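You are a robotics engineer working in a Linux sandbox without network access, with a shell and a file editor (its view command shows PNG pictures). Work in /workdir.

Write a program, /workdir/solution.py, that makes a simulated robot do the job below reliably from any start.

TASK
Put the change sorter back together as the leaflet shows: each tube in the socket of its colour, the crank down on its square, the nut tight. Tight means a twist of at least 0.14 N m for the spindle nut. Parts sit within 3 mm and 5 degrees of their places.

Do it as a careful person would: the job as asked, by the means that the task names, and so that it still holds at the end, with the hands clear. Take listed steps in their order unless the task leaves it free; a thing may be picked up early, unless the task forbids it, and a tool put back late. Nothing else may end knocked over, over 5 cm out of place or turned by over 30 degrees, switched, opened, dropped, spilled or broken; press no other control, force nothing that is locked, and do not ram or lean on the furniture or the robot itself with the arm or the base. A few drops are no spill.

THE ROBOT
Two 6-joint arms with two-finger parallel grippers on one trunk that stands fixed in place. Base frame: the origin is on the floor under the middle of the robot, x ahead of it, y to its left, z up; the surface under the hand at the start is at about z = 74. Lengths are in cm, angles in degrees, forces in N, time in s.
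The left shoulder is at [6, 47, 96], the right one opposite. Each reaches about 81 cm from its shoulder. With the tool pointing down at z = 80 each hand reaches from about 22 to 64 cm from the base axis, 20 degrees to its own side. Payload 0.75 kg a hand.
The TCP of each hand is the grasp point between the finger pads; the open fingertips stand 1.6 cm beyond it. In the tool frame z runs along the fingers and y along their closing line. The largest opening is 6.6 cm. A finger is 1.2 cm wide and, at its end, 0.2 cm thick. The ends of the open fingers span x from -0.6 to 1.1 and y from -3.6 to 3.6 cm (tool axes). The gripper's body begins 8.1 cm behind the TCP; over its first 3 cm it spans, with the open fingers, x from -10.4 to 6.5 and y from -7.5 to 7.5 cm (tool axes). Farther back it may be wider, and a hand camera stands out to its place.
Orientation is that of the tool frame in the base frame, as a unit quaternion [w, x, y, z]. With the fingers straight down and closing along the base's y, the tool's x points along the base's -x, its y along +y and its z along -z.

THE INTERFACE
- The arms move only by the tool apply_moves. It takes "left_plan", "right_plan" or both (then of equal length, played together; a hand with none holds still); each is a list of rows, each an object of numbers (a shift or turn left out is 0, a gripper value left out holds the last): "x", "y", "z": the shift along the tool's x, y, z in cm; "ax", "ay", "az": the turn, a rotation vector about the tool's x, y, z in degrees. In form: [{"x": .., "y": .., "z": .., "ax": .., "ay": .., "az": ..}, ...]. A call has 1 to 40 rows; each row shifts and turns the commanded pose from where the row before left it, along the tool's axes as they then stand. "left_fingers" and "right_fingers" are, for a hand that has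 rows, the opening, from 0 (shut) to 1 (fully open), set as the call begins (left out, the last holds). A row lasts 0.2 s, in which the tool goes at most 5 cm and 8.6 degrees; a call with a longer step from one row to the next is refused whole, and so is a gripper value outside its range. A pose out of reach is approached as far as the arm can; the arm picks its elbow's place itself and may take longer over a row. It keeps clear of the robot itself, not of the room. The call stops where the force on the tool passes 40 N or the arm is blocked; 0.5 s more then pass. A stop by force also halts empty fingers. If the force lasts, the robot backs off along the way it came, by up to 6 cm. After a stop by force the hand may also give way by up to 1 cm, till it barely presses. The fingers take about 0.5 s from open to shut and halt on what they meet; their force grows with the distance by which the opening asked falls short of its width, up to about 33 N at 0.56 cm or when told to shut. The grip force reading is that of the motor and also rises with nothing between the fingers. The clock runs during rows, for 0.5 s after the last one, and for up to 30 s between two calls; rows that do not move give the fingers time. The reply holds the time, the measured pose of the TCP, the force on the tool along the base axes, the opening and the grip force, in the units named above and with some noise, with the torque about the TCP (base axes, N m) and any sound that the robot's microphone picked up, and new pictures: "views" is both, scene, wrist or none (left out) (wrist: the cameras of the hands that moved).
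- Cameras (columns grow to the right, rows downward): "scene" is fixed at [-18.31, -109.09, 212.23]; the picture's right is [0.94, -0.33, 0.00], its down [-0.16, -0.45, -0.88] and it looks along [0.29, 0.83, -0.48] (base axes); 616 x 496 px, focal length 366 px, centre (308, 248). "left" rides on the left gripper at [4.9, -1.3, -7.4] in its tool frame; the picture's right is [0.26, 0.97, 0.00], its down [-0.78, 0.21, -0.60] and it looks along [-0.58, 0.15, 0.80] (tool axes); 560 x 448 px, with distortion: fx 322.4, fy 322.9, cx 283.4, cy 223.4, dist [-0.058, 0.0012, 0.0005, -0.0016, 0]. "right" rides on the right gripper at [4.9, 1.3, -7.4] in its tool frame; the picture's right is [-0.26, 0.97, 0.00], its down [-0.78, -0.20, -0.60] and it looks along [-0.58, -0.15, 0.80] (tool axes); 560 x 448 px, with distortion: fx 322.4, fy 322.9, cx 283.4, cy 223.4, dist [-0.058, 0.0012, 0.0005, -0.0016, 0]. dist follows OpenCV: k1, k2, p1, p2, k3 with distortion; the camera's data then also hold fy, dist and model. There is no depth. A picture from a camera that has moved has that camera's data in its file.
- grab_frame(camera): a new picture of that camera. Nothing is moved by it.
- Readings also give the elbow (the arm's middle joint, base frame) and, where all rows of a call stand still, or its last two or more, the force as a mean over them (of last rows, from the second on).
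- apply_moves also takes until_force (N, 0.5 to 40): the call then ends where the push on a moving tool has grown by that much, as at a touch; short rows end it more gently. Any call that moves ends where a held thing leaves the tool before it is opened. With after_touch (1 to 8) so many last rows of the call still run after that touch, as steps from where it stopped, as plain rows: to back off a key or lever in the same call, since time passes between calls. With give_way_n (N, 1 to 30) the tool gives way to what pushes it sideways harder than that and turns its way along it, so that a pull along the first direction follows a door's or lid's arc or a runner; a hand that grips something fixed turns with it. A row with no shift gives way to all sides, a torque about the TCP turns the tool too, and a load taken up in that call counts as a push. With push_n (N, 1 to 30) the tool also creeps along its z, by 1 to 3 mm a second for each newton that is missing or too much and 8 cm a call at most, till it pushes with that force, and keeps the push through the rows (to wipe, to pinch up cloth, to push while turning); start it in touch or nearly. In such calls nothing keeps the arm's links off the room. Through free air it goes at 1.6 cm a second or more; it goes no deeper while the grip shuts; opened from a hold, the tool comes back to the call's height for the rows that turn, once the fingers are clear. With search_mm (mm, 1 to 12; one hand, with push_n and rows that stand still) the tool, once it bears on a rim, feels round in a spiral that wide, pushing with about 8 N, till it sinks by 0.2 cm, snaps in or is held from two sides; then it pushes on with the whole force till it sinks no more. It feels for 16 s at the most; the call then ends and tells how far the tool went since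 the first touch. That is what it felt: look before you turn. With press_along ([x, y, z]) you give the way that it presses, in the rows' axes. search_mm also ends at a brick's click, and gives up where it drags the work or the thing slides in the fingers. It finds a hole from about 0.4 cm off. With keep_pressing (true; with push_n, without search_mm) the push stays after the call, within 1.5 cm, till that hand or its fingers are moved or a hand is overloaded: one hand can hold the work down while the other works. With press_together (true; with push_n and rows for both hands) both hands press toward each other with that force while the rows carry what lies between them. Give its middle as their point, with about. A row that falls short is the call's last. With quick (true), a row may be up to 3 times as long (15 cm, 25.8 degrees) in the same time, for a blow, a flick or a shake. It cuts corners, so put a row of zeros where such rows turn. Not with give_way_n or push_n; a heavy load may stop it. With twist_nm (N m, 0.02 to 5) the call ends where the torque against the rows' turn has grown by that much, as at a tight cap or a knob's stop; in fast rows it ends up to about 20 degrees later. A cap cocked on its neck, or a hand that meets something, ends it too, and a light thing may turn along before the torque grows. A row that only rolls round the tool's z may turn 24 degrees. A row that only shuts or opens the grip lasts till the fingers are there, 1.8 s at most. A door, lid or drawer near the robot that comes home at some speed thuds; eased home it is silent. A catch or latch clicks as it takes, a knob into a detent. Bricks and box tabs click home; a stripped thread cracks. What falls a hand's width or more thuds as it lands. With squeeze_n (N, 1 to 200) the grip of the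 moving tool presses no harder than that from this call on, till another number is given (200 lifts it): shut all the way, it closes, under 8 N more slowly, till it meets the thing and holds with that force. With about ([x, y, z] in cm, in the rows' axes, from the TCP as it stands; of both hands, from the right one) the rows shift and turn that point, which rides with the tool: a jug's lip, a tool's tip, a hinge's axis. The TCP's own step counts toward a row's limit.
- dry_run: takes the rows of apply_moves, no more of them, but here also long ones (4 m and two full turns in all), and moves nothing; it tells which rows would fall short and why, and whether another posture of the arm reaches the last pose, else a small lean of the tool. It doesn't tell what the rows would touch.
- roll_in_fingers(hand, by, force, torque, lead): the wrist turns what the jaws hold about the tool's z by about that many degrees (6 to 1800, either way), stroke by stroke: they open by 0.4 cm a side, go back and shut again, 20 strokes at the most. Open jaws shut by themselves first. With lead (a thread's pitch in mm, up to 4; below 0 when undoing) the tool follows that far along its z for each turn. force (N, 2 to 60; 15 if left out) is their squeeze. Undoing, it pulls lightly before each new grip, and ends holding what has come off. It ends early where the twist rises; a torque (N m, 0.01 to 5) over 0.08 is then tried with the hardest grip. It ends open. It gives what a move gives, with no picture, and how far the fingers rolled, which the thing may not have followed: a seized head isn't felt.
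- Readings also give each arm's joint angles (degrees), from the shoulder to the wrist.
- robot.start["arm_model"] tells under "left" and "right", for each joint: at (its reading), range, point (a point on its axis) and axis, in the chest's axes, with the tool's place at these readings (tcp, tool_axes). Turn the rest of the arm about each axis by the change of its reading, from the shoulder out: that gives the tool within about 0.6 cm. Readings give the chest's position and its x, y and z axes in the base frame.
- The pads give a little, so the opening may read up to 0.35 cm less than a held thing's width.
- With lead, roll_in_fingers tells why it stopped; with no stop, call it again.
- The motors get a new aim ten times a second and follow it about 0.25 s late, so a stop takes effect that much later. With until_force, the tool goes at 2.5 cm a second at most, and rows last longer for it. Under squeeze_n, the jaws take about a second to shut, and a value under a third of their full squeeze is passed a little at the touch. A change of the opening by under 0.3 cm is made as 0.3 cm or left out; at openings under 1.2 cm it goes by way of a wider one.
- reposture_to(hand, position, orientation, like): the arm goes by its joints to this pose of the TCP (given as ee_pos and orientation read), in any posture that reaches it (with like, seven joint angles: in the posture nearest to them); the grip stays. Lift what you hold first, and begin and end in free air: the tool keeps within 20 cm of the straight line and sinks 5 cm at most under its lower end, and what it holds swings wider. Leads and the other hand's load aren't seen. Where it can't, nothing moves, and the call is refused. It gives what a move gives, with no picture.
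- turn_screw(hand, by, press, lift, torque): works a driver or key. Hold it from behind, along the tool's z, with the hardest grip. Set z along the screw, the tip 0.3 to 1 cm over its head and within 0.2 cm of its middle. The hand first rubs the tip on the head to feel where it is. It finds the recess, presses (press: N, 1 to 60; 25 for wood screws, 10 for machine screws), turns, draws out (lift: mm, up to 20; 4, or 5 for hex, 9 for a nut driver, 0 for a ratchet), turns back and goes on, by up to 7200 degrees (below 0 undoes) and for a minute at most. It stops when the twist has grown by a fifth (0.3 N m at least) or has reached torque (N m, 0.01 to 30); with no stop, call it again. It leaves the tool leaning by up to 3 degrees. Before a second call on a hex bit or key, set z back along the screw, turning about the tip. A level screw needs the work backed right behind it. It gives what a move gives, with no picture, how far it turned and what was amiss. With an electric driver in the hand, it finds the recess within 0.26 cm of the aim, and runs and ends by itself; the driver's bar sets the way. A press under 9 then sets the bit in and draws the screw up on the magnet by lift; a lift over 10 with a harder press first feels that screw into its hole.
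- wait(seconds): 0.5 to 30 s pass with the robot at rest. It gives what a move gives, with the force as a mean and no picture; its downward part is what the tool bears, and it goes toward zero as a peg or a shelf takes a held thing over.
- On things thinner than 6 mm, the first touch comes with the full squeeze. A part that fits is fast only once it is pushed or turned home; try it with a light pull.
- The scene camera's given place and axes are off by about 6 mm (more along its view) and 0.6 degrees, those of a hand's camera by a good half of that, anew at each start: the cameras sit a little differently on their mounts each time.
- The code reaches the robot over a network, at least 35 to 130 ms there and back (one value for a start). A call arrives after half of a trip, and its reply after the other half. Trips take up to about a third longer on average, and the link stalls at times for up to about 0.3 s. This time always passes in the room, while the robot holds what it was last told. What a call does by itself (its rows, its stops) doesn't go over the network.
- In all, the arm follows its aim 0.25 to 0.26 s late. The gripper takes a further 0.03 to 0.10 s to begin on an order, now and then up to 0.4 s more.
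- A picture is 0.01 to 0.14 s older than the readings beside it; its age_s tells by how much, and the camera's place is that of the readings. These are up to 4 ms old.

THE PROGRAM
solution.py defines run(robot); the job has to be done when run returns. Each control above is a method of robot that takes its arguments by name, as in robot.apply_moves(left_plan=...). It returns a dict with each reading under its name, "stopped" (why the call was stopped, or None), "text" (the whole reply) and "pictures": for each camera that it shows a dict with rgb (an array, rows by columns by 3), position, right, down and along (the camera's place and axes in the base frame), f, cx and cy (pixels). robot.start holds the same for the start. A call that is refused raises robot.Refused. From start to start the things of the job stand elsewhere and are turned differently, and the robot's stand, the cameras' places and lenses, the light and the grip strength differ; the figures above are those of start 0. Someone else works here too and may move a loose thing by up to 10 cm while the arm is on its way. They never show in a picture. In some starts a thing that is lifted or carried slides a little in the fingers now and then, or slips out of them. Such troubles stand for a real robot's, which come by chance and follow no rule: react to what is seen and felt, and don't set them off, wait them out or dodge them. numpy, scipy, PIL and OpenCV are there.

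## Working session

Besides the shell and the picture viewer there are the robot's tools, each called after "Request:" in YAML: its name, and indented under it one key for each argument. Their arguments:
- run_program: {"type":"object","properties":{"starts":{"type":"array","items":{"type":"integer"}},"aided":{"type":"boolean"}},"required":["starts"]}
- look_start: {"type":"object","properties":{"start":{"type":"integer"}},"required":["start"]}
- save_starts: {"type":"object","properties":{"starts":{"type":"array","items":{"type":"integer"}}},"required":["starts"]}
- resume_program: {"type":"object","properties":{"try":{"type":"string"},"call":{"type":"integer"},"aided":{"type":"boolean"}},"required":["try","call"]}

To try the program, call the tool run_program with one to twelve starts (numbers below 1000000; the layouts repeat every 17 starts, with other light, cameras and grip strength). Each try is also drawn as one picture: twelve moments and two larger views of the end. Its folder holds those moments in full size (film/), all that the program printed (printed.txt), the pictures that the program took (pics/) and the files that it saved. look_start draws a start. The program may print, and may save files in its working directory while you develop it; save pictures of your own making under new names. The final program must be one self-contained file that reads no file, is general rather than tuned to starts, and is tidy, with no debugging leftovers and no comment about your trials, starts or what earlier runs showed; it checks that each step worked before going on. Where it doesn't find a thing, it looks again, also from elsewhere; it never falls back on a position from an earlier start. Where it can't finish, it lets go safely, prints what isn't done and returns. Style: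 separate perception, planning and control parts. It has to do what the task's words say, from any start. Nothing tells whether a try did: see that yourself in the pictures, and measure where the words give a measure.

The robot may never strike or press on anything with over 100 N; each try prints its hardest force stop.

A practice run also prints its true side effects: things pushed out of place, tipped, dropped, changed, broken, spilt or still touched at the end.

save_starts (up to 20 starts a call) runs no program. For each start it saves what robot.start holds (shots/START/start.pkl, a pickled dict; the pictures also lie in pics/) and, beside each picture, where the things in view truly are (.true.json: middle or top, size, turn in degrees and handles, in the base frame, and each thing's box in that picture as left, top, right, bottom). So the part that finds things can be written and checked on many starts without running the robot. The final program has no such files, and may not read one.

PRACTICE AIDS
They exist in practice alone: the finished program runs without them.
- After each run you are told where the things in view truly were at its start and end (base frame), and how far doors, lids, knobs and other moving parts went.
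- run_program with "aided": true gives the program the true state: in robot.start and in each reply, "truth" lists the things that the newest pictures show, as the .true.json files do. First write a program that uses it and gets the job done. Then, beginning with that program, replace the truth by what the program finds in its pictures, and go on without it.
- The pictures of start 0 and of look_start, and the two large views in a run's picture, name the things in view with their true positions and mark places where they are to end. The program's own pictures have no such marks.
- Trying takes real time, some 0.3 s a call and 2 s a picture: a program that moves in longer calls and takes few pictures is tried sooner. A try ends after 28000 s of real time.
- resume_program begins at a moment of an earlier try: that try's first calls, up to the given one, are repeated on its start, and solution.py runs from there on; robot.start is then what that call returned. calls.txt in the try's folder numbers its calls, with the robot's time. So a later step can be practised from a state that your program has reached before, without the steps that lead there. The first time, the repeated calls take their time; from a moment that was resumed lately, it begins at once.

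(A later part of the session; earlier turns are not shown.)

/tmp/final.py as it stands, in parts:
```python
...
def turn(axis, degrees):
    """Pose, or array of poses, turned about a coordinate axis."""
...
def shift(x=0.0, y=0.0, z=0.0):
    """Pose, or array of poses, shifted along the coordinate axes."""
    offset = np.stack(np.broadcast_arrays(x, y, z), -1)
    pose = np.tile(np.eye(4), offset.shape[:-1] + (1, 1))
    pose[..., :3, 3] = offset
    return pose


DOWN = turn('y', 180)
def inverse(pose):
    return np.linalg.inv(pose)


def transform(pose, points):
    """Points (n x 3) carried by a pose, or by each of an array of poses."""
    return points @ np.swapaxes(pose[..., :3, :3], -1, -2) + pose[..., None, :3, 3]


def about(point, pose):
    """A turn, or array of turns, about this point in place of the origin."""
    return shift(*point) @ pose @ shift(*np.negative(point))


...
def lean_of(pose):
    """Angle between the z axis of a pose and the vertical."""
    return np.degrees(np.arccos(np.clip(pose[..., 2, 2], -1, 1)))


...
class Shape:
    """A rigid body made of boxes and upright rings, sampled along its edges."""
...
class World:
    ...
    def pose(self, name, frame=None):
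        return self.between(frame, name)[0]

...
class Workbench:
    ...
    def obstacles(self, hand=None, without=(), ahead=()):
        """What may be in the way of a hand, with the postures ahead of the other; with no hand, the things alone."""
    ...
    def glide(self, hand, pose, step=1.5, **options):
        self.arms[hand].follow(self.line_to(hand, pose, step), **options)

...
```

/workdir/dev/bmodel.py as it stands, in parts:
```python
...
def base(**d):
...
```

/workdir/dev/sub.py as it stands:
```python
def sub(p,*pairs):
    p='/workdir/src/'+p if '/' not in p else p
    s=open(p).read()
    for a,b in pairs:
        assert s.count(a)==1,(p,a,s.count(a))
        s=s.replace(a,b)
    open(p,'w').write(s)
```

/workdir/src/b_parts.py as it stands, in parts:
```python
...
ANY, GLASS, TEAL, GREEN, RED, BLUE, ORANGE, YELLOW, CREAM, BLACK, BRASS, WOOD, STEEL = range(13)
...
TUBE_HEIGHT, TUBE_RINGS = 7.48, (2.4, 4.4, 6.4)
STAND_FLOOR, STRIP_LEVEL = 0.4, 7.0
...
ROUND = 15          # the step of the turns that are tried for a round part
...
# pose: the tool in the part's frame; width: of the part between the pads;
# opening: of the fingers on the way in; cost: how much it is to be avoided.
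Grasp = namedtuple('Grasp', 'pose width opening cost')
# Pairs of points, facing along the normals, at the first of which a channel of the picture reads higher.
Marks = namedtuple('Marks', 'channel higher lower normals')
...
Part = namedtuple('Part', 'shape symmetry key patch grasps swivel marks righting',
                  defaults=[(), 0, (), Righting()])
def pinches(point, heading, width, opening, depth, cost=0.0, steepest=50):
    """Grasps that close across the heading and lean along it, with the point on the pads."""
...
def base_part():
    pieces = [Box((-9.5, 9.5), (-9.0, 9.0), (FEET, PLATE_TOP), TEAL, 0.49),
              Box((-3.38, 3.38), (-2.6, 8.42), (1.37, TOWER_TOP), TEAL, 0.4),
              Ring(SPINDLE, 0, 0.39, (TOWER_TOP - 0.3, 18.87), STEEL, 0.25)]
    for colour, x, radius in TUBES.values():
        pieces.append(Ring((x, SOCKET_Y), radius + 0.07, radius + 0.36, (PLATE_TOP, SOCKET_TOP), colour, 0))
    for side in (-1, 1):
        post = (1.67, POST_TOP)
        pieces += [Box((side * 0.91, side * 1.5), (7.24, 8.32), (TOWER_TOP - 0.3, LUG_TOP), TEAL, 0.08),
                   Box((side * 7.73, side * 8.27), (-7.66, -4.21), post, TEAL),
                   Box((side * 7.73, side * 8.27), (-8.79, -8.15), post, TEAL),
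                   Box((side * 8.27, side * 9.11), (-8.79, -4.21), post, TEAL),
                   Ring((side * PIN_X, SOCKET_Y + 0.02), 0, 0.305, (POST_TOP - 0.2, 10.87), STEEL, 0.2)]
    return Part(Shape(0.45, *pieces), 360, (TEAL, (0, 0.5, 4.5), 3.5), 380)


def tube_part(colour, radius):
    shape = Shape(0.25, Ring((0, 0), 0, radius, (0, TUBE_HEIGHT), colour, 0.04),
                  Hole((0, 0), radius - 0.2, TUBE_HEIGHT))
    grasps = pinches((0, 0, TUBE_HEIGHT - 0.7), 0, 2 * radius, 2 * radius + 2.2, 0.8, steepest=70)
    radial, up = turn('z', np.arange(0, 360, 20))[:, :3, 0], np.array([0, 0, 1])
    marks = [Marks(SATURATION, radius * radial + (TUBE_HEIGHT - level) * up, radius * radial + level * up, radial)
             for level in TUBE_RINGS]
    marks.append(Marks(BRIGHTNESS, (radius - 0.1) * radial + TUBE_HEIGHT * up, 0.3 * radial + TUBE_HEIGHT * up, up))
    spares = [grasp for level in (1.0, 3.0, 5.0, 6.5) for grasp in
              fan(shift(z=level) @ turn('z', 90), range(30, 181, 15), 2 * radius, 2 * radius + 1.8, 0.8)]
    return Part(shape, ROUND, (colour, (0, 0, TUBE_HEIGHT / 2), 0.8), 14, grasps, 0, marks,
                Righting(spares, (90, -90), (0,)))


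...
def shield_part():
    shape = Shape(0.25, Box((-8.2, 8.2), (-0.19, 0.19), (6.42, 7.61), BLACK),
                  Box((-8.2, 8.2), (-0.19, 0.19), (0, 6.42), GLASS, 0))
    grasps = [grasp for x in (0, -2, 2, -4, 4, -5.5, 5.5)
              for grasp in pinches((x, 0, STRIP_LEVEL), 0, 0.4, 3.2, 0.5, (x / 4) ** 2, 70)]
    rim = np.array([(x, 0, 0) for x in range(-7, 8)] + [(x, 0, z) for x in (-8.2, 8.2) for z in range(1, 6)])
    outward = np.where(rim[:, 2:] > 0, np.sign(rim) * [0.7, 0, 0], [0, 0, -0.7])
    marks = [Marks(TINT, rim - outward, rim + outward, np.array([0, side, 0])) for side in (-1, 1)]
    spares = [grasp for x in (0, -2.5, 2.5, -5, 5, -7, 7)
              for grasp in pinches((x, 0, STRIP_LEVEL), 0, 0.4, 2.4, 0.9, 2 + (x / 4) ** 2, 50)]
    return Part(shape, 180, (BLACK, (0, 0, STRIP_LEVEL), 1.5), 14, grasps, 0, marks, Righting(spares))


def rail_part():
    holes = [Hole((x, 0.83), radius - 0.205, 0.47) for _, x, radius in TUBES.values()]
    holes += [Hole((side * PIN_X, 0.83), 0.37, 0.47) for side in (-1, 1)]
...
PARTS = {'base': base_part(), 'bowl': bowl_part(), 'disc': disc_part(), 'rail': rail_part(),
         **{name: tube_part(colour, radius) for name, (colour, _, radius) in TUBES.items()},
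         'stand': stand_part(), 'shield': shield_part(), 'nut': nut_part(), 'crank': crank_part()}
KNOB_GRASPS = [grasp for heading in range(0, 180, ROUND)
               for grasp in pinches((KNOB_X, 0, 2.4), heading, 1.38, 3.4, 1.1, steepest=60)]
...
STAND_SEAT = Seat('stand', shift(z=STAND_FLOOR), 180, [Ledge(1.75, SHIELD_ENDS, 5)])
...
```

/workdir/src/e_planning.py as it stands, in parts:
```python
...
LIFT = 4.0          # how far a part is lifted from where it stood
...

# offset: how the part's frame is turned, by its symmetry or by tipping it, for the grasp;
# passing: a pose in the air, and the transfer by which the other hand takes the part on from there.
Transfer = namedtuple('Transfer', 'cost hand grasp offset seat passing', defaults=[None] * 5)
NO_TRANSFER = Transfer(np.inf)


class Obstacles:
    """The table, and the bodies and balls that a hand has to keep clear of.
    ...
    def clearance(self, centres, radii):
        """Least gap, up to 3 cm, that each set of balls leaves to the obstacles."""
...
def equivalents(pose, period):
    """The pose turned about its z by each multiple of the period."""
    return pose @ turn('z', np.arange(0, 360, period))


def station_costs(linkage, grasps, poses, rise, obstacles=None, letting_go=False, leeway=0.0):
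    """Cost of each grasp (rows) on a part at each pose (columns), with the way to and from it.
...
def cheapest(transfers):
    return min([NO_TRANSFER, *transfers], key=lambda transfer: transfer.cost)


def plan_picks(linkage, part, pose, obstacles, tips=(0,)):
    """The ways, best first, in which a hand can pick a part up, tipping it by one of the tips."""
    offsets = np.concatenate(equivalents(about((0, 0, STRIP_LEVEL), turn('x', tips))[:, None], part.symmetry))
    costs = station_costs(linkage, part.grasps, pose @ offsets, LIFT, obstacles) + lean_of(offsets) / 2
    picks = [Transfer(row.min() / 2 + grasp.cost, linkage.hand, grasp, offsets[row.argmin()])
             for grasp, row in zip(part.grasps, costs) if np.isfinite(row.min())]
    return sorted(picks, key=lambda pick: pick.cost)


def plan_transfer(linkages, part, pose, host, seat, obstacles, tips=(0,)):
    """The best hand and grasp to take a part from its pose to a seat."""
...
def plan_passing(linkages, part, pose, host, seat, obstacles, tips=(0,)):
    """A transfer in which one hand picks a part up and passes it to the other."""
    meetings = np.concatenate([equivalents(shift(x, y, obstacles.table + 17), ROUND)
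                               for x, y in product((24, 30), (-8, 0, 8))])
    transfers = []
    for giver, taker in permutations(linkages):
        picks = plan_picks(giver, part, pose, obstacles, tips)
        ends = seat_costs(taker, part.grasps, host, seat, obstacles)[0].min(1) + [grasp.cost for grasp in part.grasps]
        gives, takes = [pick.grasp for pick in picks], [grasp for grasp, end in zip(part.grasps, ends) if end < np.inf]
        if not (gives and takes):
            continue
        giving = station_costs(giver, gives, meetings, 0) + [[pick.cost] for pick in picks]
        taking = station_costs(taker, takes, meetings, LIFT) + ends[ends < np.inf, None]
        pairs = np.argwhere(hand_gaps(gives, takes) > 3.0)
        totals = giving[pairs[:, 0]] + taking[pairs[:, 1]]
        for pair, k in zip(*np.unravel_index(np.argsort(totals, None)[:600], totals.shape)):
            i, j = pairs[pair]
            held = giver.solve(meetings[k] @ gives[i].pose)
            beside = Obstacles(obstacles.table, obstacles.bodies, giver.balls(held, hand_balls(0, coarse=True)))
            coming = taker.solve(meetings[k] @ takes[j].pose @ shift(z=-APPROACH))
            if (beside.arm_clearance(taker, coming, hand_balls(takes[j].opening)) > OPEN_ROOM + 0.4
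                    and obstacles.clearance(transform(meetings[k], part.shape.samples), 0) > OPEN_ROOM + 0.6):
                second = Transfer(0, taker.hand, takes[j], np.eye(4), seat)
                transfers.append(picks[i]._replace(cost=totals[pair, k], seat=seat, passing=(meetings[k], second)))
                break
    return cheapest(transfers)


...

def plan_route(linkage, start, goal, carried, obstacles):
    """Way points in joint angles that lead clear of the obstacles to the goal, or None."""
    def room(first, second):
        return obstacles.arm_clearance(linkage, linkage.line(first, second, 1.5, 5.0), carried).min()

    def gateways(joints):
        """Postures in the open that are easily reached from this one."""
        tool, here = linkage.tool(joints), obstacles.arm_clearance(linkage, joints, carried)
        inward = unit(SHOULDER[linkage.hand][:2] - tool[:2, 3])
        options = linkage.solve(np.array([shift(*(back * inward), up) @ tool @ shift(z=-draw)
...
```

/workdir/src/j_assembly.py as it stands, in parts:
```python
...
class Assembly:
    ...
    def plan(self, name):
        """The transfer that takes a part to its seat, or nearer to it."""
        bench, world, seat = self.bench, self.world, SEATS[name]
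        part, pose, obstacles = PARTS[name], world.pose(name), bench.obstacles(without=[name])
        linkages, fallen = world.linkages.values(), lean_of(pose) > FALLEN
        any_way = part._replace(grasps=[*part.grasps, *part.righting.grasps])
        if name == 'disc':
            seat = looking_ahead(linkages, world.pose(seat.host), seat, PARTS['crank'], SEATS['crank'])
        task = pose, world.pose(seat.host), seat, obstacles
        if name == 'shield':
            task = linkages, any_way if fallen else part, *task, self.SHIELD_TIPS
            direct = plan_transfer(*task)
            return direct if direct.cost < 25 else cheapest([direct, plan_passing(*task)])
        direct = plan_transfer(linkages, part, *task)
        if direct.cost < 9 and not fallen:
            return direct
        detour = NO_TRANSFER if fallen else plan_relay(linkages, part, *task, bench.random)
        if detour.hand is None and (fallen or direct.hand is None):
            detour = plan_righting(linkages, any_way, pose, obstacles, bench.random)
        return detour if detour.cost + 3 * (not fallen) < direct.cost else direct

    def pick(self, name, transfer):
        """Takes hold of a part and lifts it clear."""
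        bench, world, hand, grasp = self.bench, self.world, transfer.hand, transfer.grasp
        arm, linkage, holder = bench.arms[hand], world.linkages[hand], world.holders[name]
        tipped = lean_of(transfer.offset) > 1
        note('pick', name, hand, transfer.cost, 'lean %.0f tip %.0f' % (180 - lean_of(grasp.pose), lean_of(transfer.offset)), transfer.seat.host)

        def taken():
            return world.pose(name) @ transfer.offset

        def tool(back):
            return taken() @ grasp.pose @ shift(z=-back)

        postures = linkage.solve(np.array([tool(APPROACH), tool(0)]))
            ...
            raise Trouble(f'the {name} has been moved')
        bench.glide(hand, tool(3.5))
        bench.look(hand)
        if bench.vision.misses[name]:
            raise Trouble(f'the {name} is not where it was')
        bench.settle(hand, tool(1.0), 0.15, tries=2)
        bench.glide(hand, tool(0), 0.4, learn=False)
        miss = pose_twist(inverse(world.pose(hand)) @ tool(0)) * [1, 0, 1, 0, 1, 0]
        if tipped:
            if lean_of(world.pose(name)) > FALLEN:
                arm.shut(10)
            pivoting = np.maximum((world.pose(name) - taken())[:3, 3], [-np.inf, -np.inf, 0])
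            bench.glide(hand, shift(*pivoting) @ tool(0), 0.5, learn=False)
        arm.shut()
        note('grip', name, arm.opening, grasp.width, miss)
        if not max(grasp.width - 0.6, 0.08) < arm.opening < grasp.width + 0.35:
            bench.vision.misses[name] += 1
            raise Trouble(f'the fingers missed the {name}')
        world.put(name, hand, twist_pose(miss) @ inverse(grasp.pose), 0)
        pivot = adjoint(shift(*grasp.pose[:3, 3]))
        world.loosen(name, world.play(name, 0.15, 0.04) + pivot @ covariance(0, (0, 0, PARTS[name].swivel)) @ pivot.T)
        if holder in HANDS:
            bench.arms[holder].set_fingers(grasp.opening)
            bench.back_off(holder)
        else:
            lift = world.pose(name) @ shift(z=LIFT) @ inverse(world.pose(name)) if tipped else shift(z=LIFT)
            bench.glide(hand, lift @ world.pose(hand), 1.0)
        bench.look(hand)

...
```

View /workdir/v/a.png

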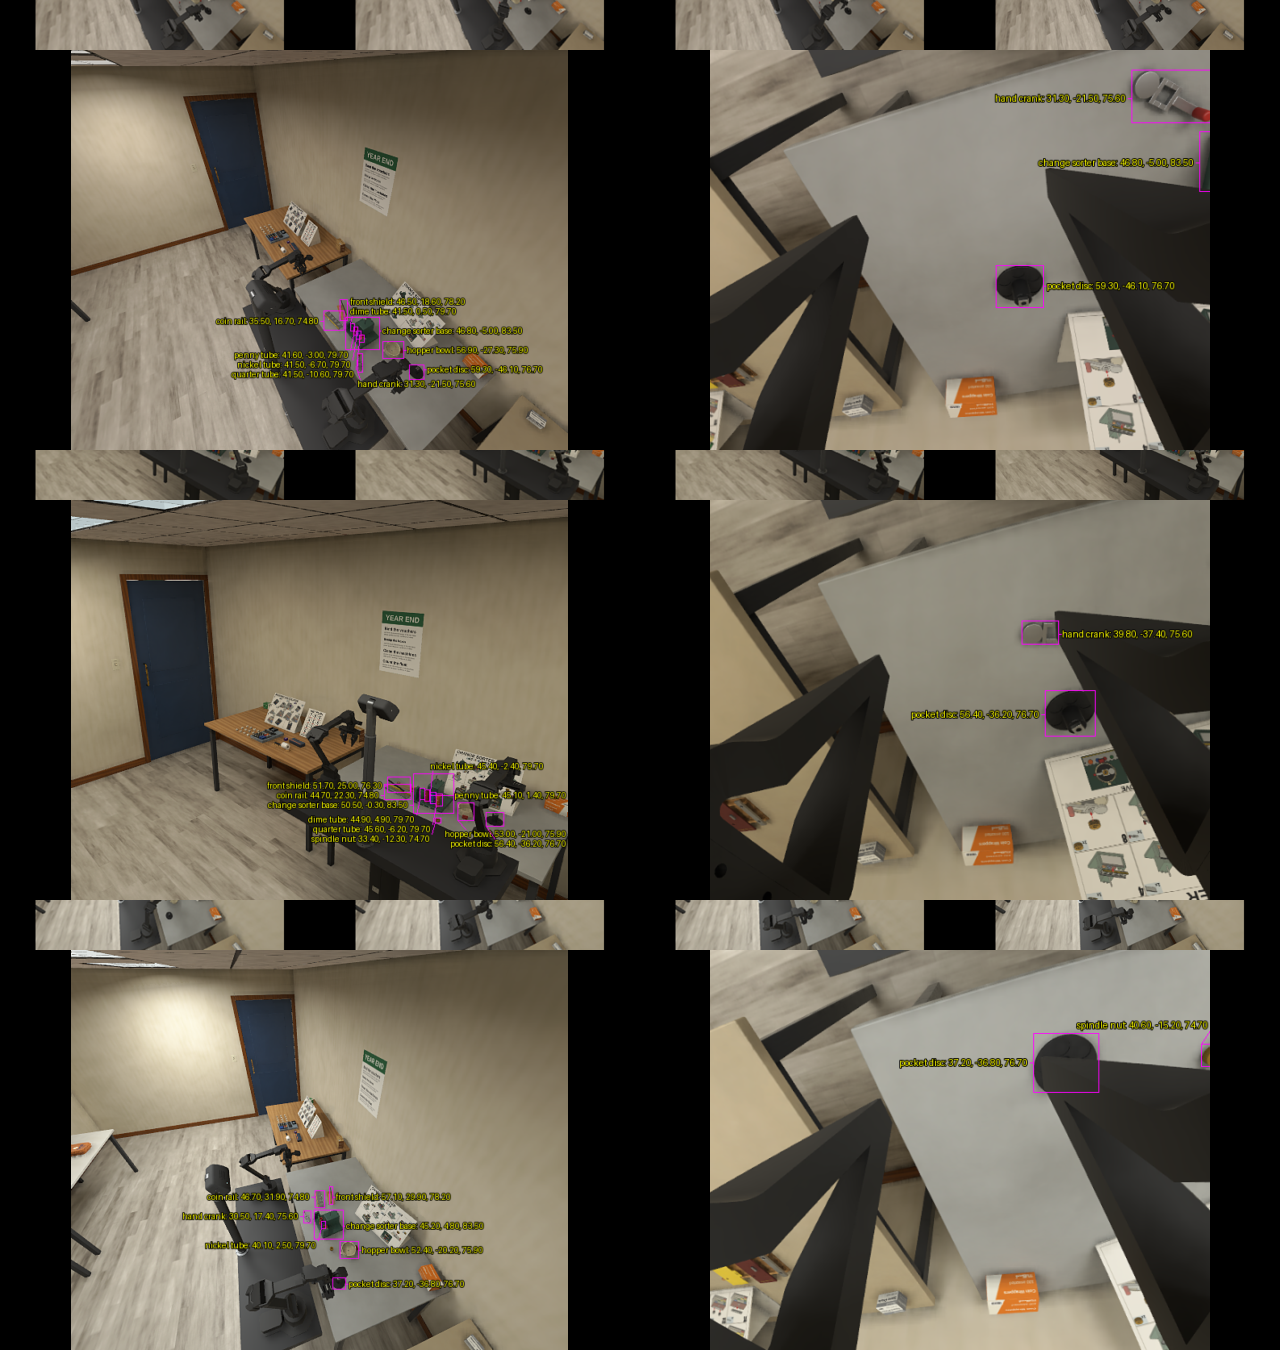

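```bash
cd /workdir; cd dev; python3 - <<'E'
from sub import sub
sub('b_parts.py',
("""# opening: of the fingers on the way in; cost: how much it is to be avoided.
Grasp = namedtuple('Grasp', 'pose width opening cost')
""","""# opening: of the fingers on the way in; cost: how much it is to be avoided;
# hinge: a frame on the part's opposite edge, with x along it and z towards the hand.
Grasp = namedtuple('Grasp', 'pose width opening cost hinge', defaults=[np.eye(4)])
"""),
("""    return Part(Shape(0.45, *pieces), 360, (TEAL, (0, 0.5, 4.5), 3.5), 380)
""","""    return Part(Shape(0.45, *pieces), 360, (TEAL, (0, 0.5, 4.5), 3.5), 380)
"""),
("""    grasps = pinches((0, 0, TUBE_HEIGHT - 0.7), 0, 2 * radius, 2 * radius + 2.2, 0.8, steepest=70)
""","""    grasps = pinches((0, 0, TUBE_HEIGHT - 0.7), 0, 2 * radius, 2 * radius + 2.2, 0.8, steepest=70)
    farthest = pinches((0, 0, TUBE_HEIGHT - 0.4), 0, 2 * radius, 2 * radius + 2.2, 1.15, 4, 65)
    grasps += [grasp for grasp in farthest if lean_of(grasp.pose @ DOWN) > 50]
"""),
("""              for grasp in pinches((x, 0, STRIP_LEVEL), 0, 0.4, 2.4, 0.9, 2 + (x / 4) ** 2, 50)]
""","""              for grasp in pinches((x, 0, STRIP_LEVEL), 0, 0.4, 2.4, 0.9, 2 + (x / 4) ** 2, 50)]
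    for (angle, half), x in product(((180, 3.8), (90, 8.2), (-90, 8.2)), (-3, 0, 3)):
        hinge = shift(z=3.8) @ turn('y', angle) @ shift(z=-half)
        spares += [grasp._replace(pose=hinge @ grasp.pose, hinge=hinge)
                   for grasp in pinches((x, 0, 2 * half - 0.9), 0, 0.4, 2.4, 0.9, 6, 45)]
"""),
("""KNOB_GRASPS = [""","""FINGERTIP_PUSHES = pinches((0, 0, 0.7), 0, 0, 0, 1.6)
KNOB_GRASPS = ["""))
sub('e_planning.py',
("""# offset: how the part's frame is turned, by its symmetry or by tipping it, for the grasp;
# passing: a pose in the air, and the transfer by which the other hand takes the part on from there.
Transfer = namedtuple('Transfer', 'cost hand grasp offset seat passing', defaults=[None] * 5)
NO_TRANSFER = Transfer(np.inf)
""","""# offset: how the part's frame is turned, by its symmetry, for the grasp; tip: how far the part is tipped into it;
# passing: a pose in the air, and the transfer by which the other hand takes the part on from there.
Transfer = namedtuple('Transfer', 'cost hand grasp offset tip seat passing',
                      defaults=[None, None, np.eye(4), 0, None, None])
NO_TRANSFER = Transfer(np.inf)
# tools: the poses of the tool along the way; places: those into which it should bring the base.
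Push = namedtuple('Push', 'cost hand tools places')
"""),
('''def plan_picks(linkage, part, pose, obstacles, tips=(0,)):
    """The ways, best first, in which a hand can pick a part up, tipping it by one of the tips."""
    offsets = np.concatenate(equivalents(about((0, 0, STRIP_LEVEL), turn('x', tips))[:, None], part.symmetry))
    costs = station_costs(linkage, part.grasps, pose @ offsets, LIFT, obstacles) + lean_of(offsets) / 2
    picks = [Transfer(row.min() / 2 + grasp.cost, linkage.hand, grasp, offsets[row.argmin()])
             for grasp, row in zip(part.grasps, costs) if np.isfinite(row.min())]
    return sorted(picks, key=lambda pick: pick.cost)
''','''def tipping(grasp, tips):
    """How a part turns between the pads of a grasp as it is tipped by this angle, or by each of these."""
    level = (inverse(grasp.hinge) @ grasp.pose @ shift(z=0.6))[2, 3]
    return grasp.hinge @ about((0, 0, level), turn('x', tips)) @ inverse(grasp.hinge)


def plan_picks(linkage, part, pose, obstacles, tips=(0,)):
    """The ways, best first, in which a hand can pick a part up, tipping it by one of the tips."""
    offsets, picks = equivalents(np.eye(4), part.symmetry), []
    tipped = [grasp._replace(pose=turned @ grasp.pose) for grasp in part.grasps for turned in tipping(grasp, tips)]
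    costs = station_costs(linkage, tipped, pose @ offsets, LIFT, obstacles).reshape(-1, len(tips), len(offsets))
    for grasp, table in zip(part.grasps, costs + np.abs(tips)[:, None] / 2):
        i, j = np.unravel_index(table.argmin(), table.shape)
        if np.isfinite(table[i, j]):
            picks.append(Transfer(table[i, j] / 2 + grasp.cost, linkage.hand, grasp, offsets[j], tips[i]))
    return sorted(picks, key=lambda pick: pick.cost)
'''),
("""    meetings = np.concatenate([equivalents(shift(x, y, obstacles.table + 17), ROUND)
                               for x, y in product((24, 30), (-8, 0, 8))])
""","""    meetings = np.concatenate([equivalents(shift(x, y, obstacles.table + 17 + abs(tilt) / 18), ROUND) @ turn('y', tilt)
                               for x, y, tilt in product((24, 30), (-8, 0, 8), (0, 90, -90))])
"""),
("""        giving = station_costs(giver, gives, meetings, 0) + [[pick.cost] for pick in picks]
""","""        giving = station_costs(giver, gives, meetings, 0) + [[pick.cost] for pick in picks] + lean_of(meetings) / 15
"""),
("""Transfer(0, taker.hand, takes[j], np.eye(4), seat)""","""Transfer(0, taker.hand, takes[j], seat=seat)"""),
('''def plan_route(linkage, start, goal, carried, obstacles):
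''','''def plan_push(linkages, pose, sense, obstacles):
    """The best push with shut fingers, near a corner of the base, that turns it this way; or None."""
    shape, lever, pivot = PARTS['base'].shape, 7.0 * sense, -17.0 * sense
    headings, pushes = equivalents(np.eye(4), ROUND), []
    for side, half in ((0, 9.5), (90, 9.0), (180, 9.5), (270, 9.0)):
        faces = pose @ turn('z', side) @ about((0, pivot, 0), turn('z', sense * np.arange(-3, 18.1, 1.5)))
        places = faces @ turn('z', -side)
        spots = shift(*transform(faces, np.array([[half + 0.7, lever, 0]]))[:, 0].T)
        room = Obstacles(0, obstacles.bodies).clearance(transform(places[2:], shape.samples), 0).min()
        drift = 3 * max(1.5 - room, 0) ** 2 + 0.7 * places[-1, 0, 3] + 0.4 * abs(places[-1, 1, 3])
        for linkage in linkages:
            costs = drift + np.array([[grasp.cost] for grasp in FINGERTIP_PUSHES])
            for step in (0, 6, len(places) - 1):
                around = Obstacles(obstacles.table, [*obstacles.bodies, (shape, places[step + 2 if step == 0 else step - (-0)])])
                costs = costs + station_costs(linkage, FINGERTIP_PUSHES, spots[step] @ headings, LIFT, around) / 3
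            i, j = np.unravel_index(costs.argmin(), costs.shape)
            if np.isfinite(costs[i, j]):
                pushes.append(Push(costs[i, j], linkage.hand, spots @ headings[j] @ FINGERTIP_PUSHES[i].pose, places))
    return min(pushes, key=lambda push: push.cost, default=None)


def plan_route(linkage, start, goal, carried, obstacles):
'''))
sub('j_assembly.py',
("""            direct = plan_transfer(*task)
            return direct if direct.cost < 25 else cheapest([direct, plan_passing(*task)])
""","""            direct = plan_transfer(*task)
            if direct.cost < 25:
                return direct
            best = cheapest([direct, plan_passing(*task)])
            if best.hand is None and fallen:
                return plan_transfer(*task[:3], world.pose('stand'), STAND_SEAT, *task[5:])
            return best
"""),
("""        tipped = lean_of(transfer.offset) > 1
""",""),
("""lean_of(transfer.offset)), transfer.seat.host)""","""transfer.tip), transfer.seat.host)"""),
("""            return world.pose(name) @ transfer.offset

""","""            return world.pose(name) @ transfer.offset @ tipping(grasp, transfer.tip)

"""),
("""        if tipped:
""","""        if transfer.tip:
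"""),
("""            pivoting = np.maximum((world.pose(name) - taken())[:3, 3], [-np.inf, -np.inf, 0])
            bench.glide(hand, shift(*pivoting) @ tool(0), 0.5, learn=False)
""","""            x, y, z = ((world.pose(name) @ transfer.offset - taken()) @ grasp.hinge)[:3, 3]
            bench.glide(hand, shift(x, y, max(z, 0)) @ tool(0), 0.5, learn=False)
"""),
("""            lift = world.pose(name) @ shift(z=LIFT) @ inverse(world.pose(name)) if tipped else shift(z=LIFT)
            bench.glide(hand, lift @ world.pose(hand), 1.0)
""","""            way = world.pose(name) @ grasp.hinge if transfer.tip else np.eye(4)
            bench.glide(hand, shift(*LIFT * way[:3, 2]) @ world.pose(hand), 1.0)
"""))
E
grep -n "step + 2" ../src/e_planning.py
```

```text
277:                around = Obstacles(obstacles.table, [*obstacles.bodies, (shape, places[step + 2 if step == 0 else step - (-0)])])
```

```bash
cd /workdir; ls; ls src dev; wc -l src/*
```

```text
dev
pics
runs
shots
solution.py
src
src_old1
src_old2
src_old3
src_old4
src_old5
src_old6
src_old7
start0
v
dev:
b1.py
b2.py
b3.py
b4.py
b5.py
ba.py
base_fit.pkl
base_fit2.pkl
bench_survey.py
bmodel.py
c1.py
c2.py
c3.py
c4.py
cal.py
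cal2.py
calls.py
camu.py
carry.py
crop.py
d1.py
d2.py
d3.py
e1.py
e10.py
e11.py
e12.py
e13.py
e14.py
e15.py
e16.py
e17.py
e18.py
e19.py
e2.py
e20.py
e21.py
e22.py
e23.py
e3.py
e4.py
e5.py
e6.py
e7.py
e8.py
e9.py
edges.py
exlib.py
f1.py
f2.py
final.py
fing.pkl
fit_bowl.pkl
fit_crank.pkl
fit_disc.pkl
fit_nut.pkl
fit_rail.pkl
fit_shield.pkl
fit_stand.pkl
fit_tube.pkl
g1.py
g2.py
hsv.pkl
hsv2.pkl
k1.py
k2.py
k3.py
k4.py
k5.py
k6.py
landstat.py
lay.py
lib.py
mk.sh
mkcp.py
ml.py
mont.py
p1.py
p2.py
p3.py
p3r.py
p4.py
p5.py
pmodel.py
r_base.py
r_shield.py
rec.py
refit.py
replay.py
s1.py
s2.py
s3.py
s4.npy
s4.py
s5.py
slides.py
sm.sh
sub.py
t2.py
t_fall.py
t_find.py
t_map.py
t_new.py
t_nut.py
t_plan.py
t_search.py
t_syn.py
t_tmp.py
trk.py
v1.py
v2.py
v3.py
v4.py
w1.py
w2.py

src:
a_geometry.py
b_parts.py
c_robot.py
d_perception.py
d_world.py
e_planning.py
f_control.py
g_workbench.py
h_delivery.py
i_tightening.py
j_assembly.py
   223 src/a_geometry.py
   209 src/b_parts.py
   166 src/c_robot.py
   244 src/d_perception.py
   506 src/d_world.py
   355 src/e_planning.py
   120 src/f_control.py
   188 src/g_workbench.py
   202 src/h_delivery.py
   190 src/i_tightening.py
   253 src/j_assembly.py
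  2656 total
run 039: crank play +-4.5..5.3 deg -> Centring step added; rec.pkl files >40MB were lost in a restart
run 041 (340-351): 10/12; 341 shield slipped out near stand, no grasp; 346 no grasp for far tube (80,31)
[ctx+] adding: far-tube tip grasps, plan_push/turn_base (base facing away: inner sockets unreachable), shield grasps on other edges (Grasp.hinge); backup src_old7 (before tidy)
```

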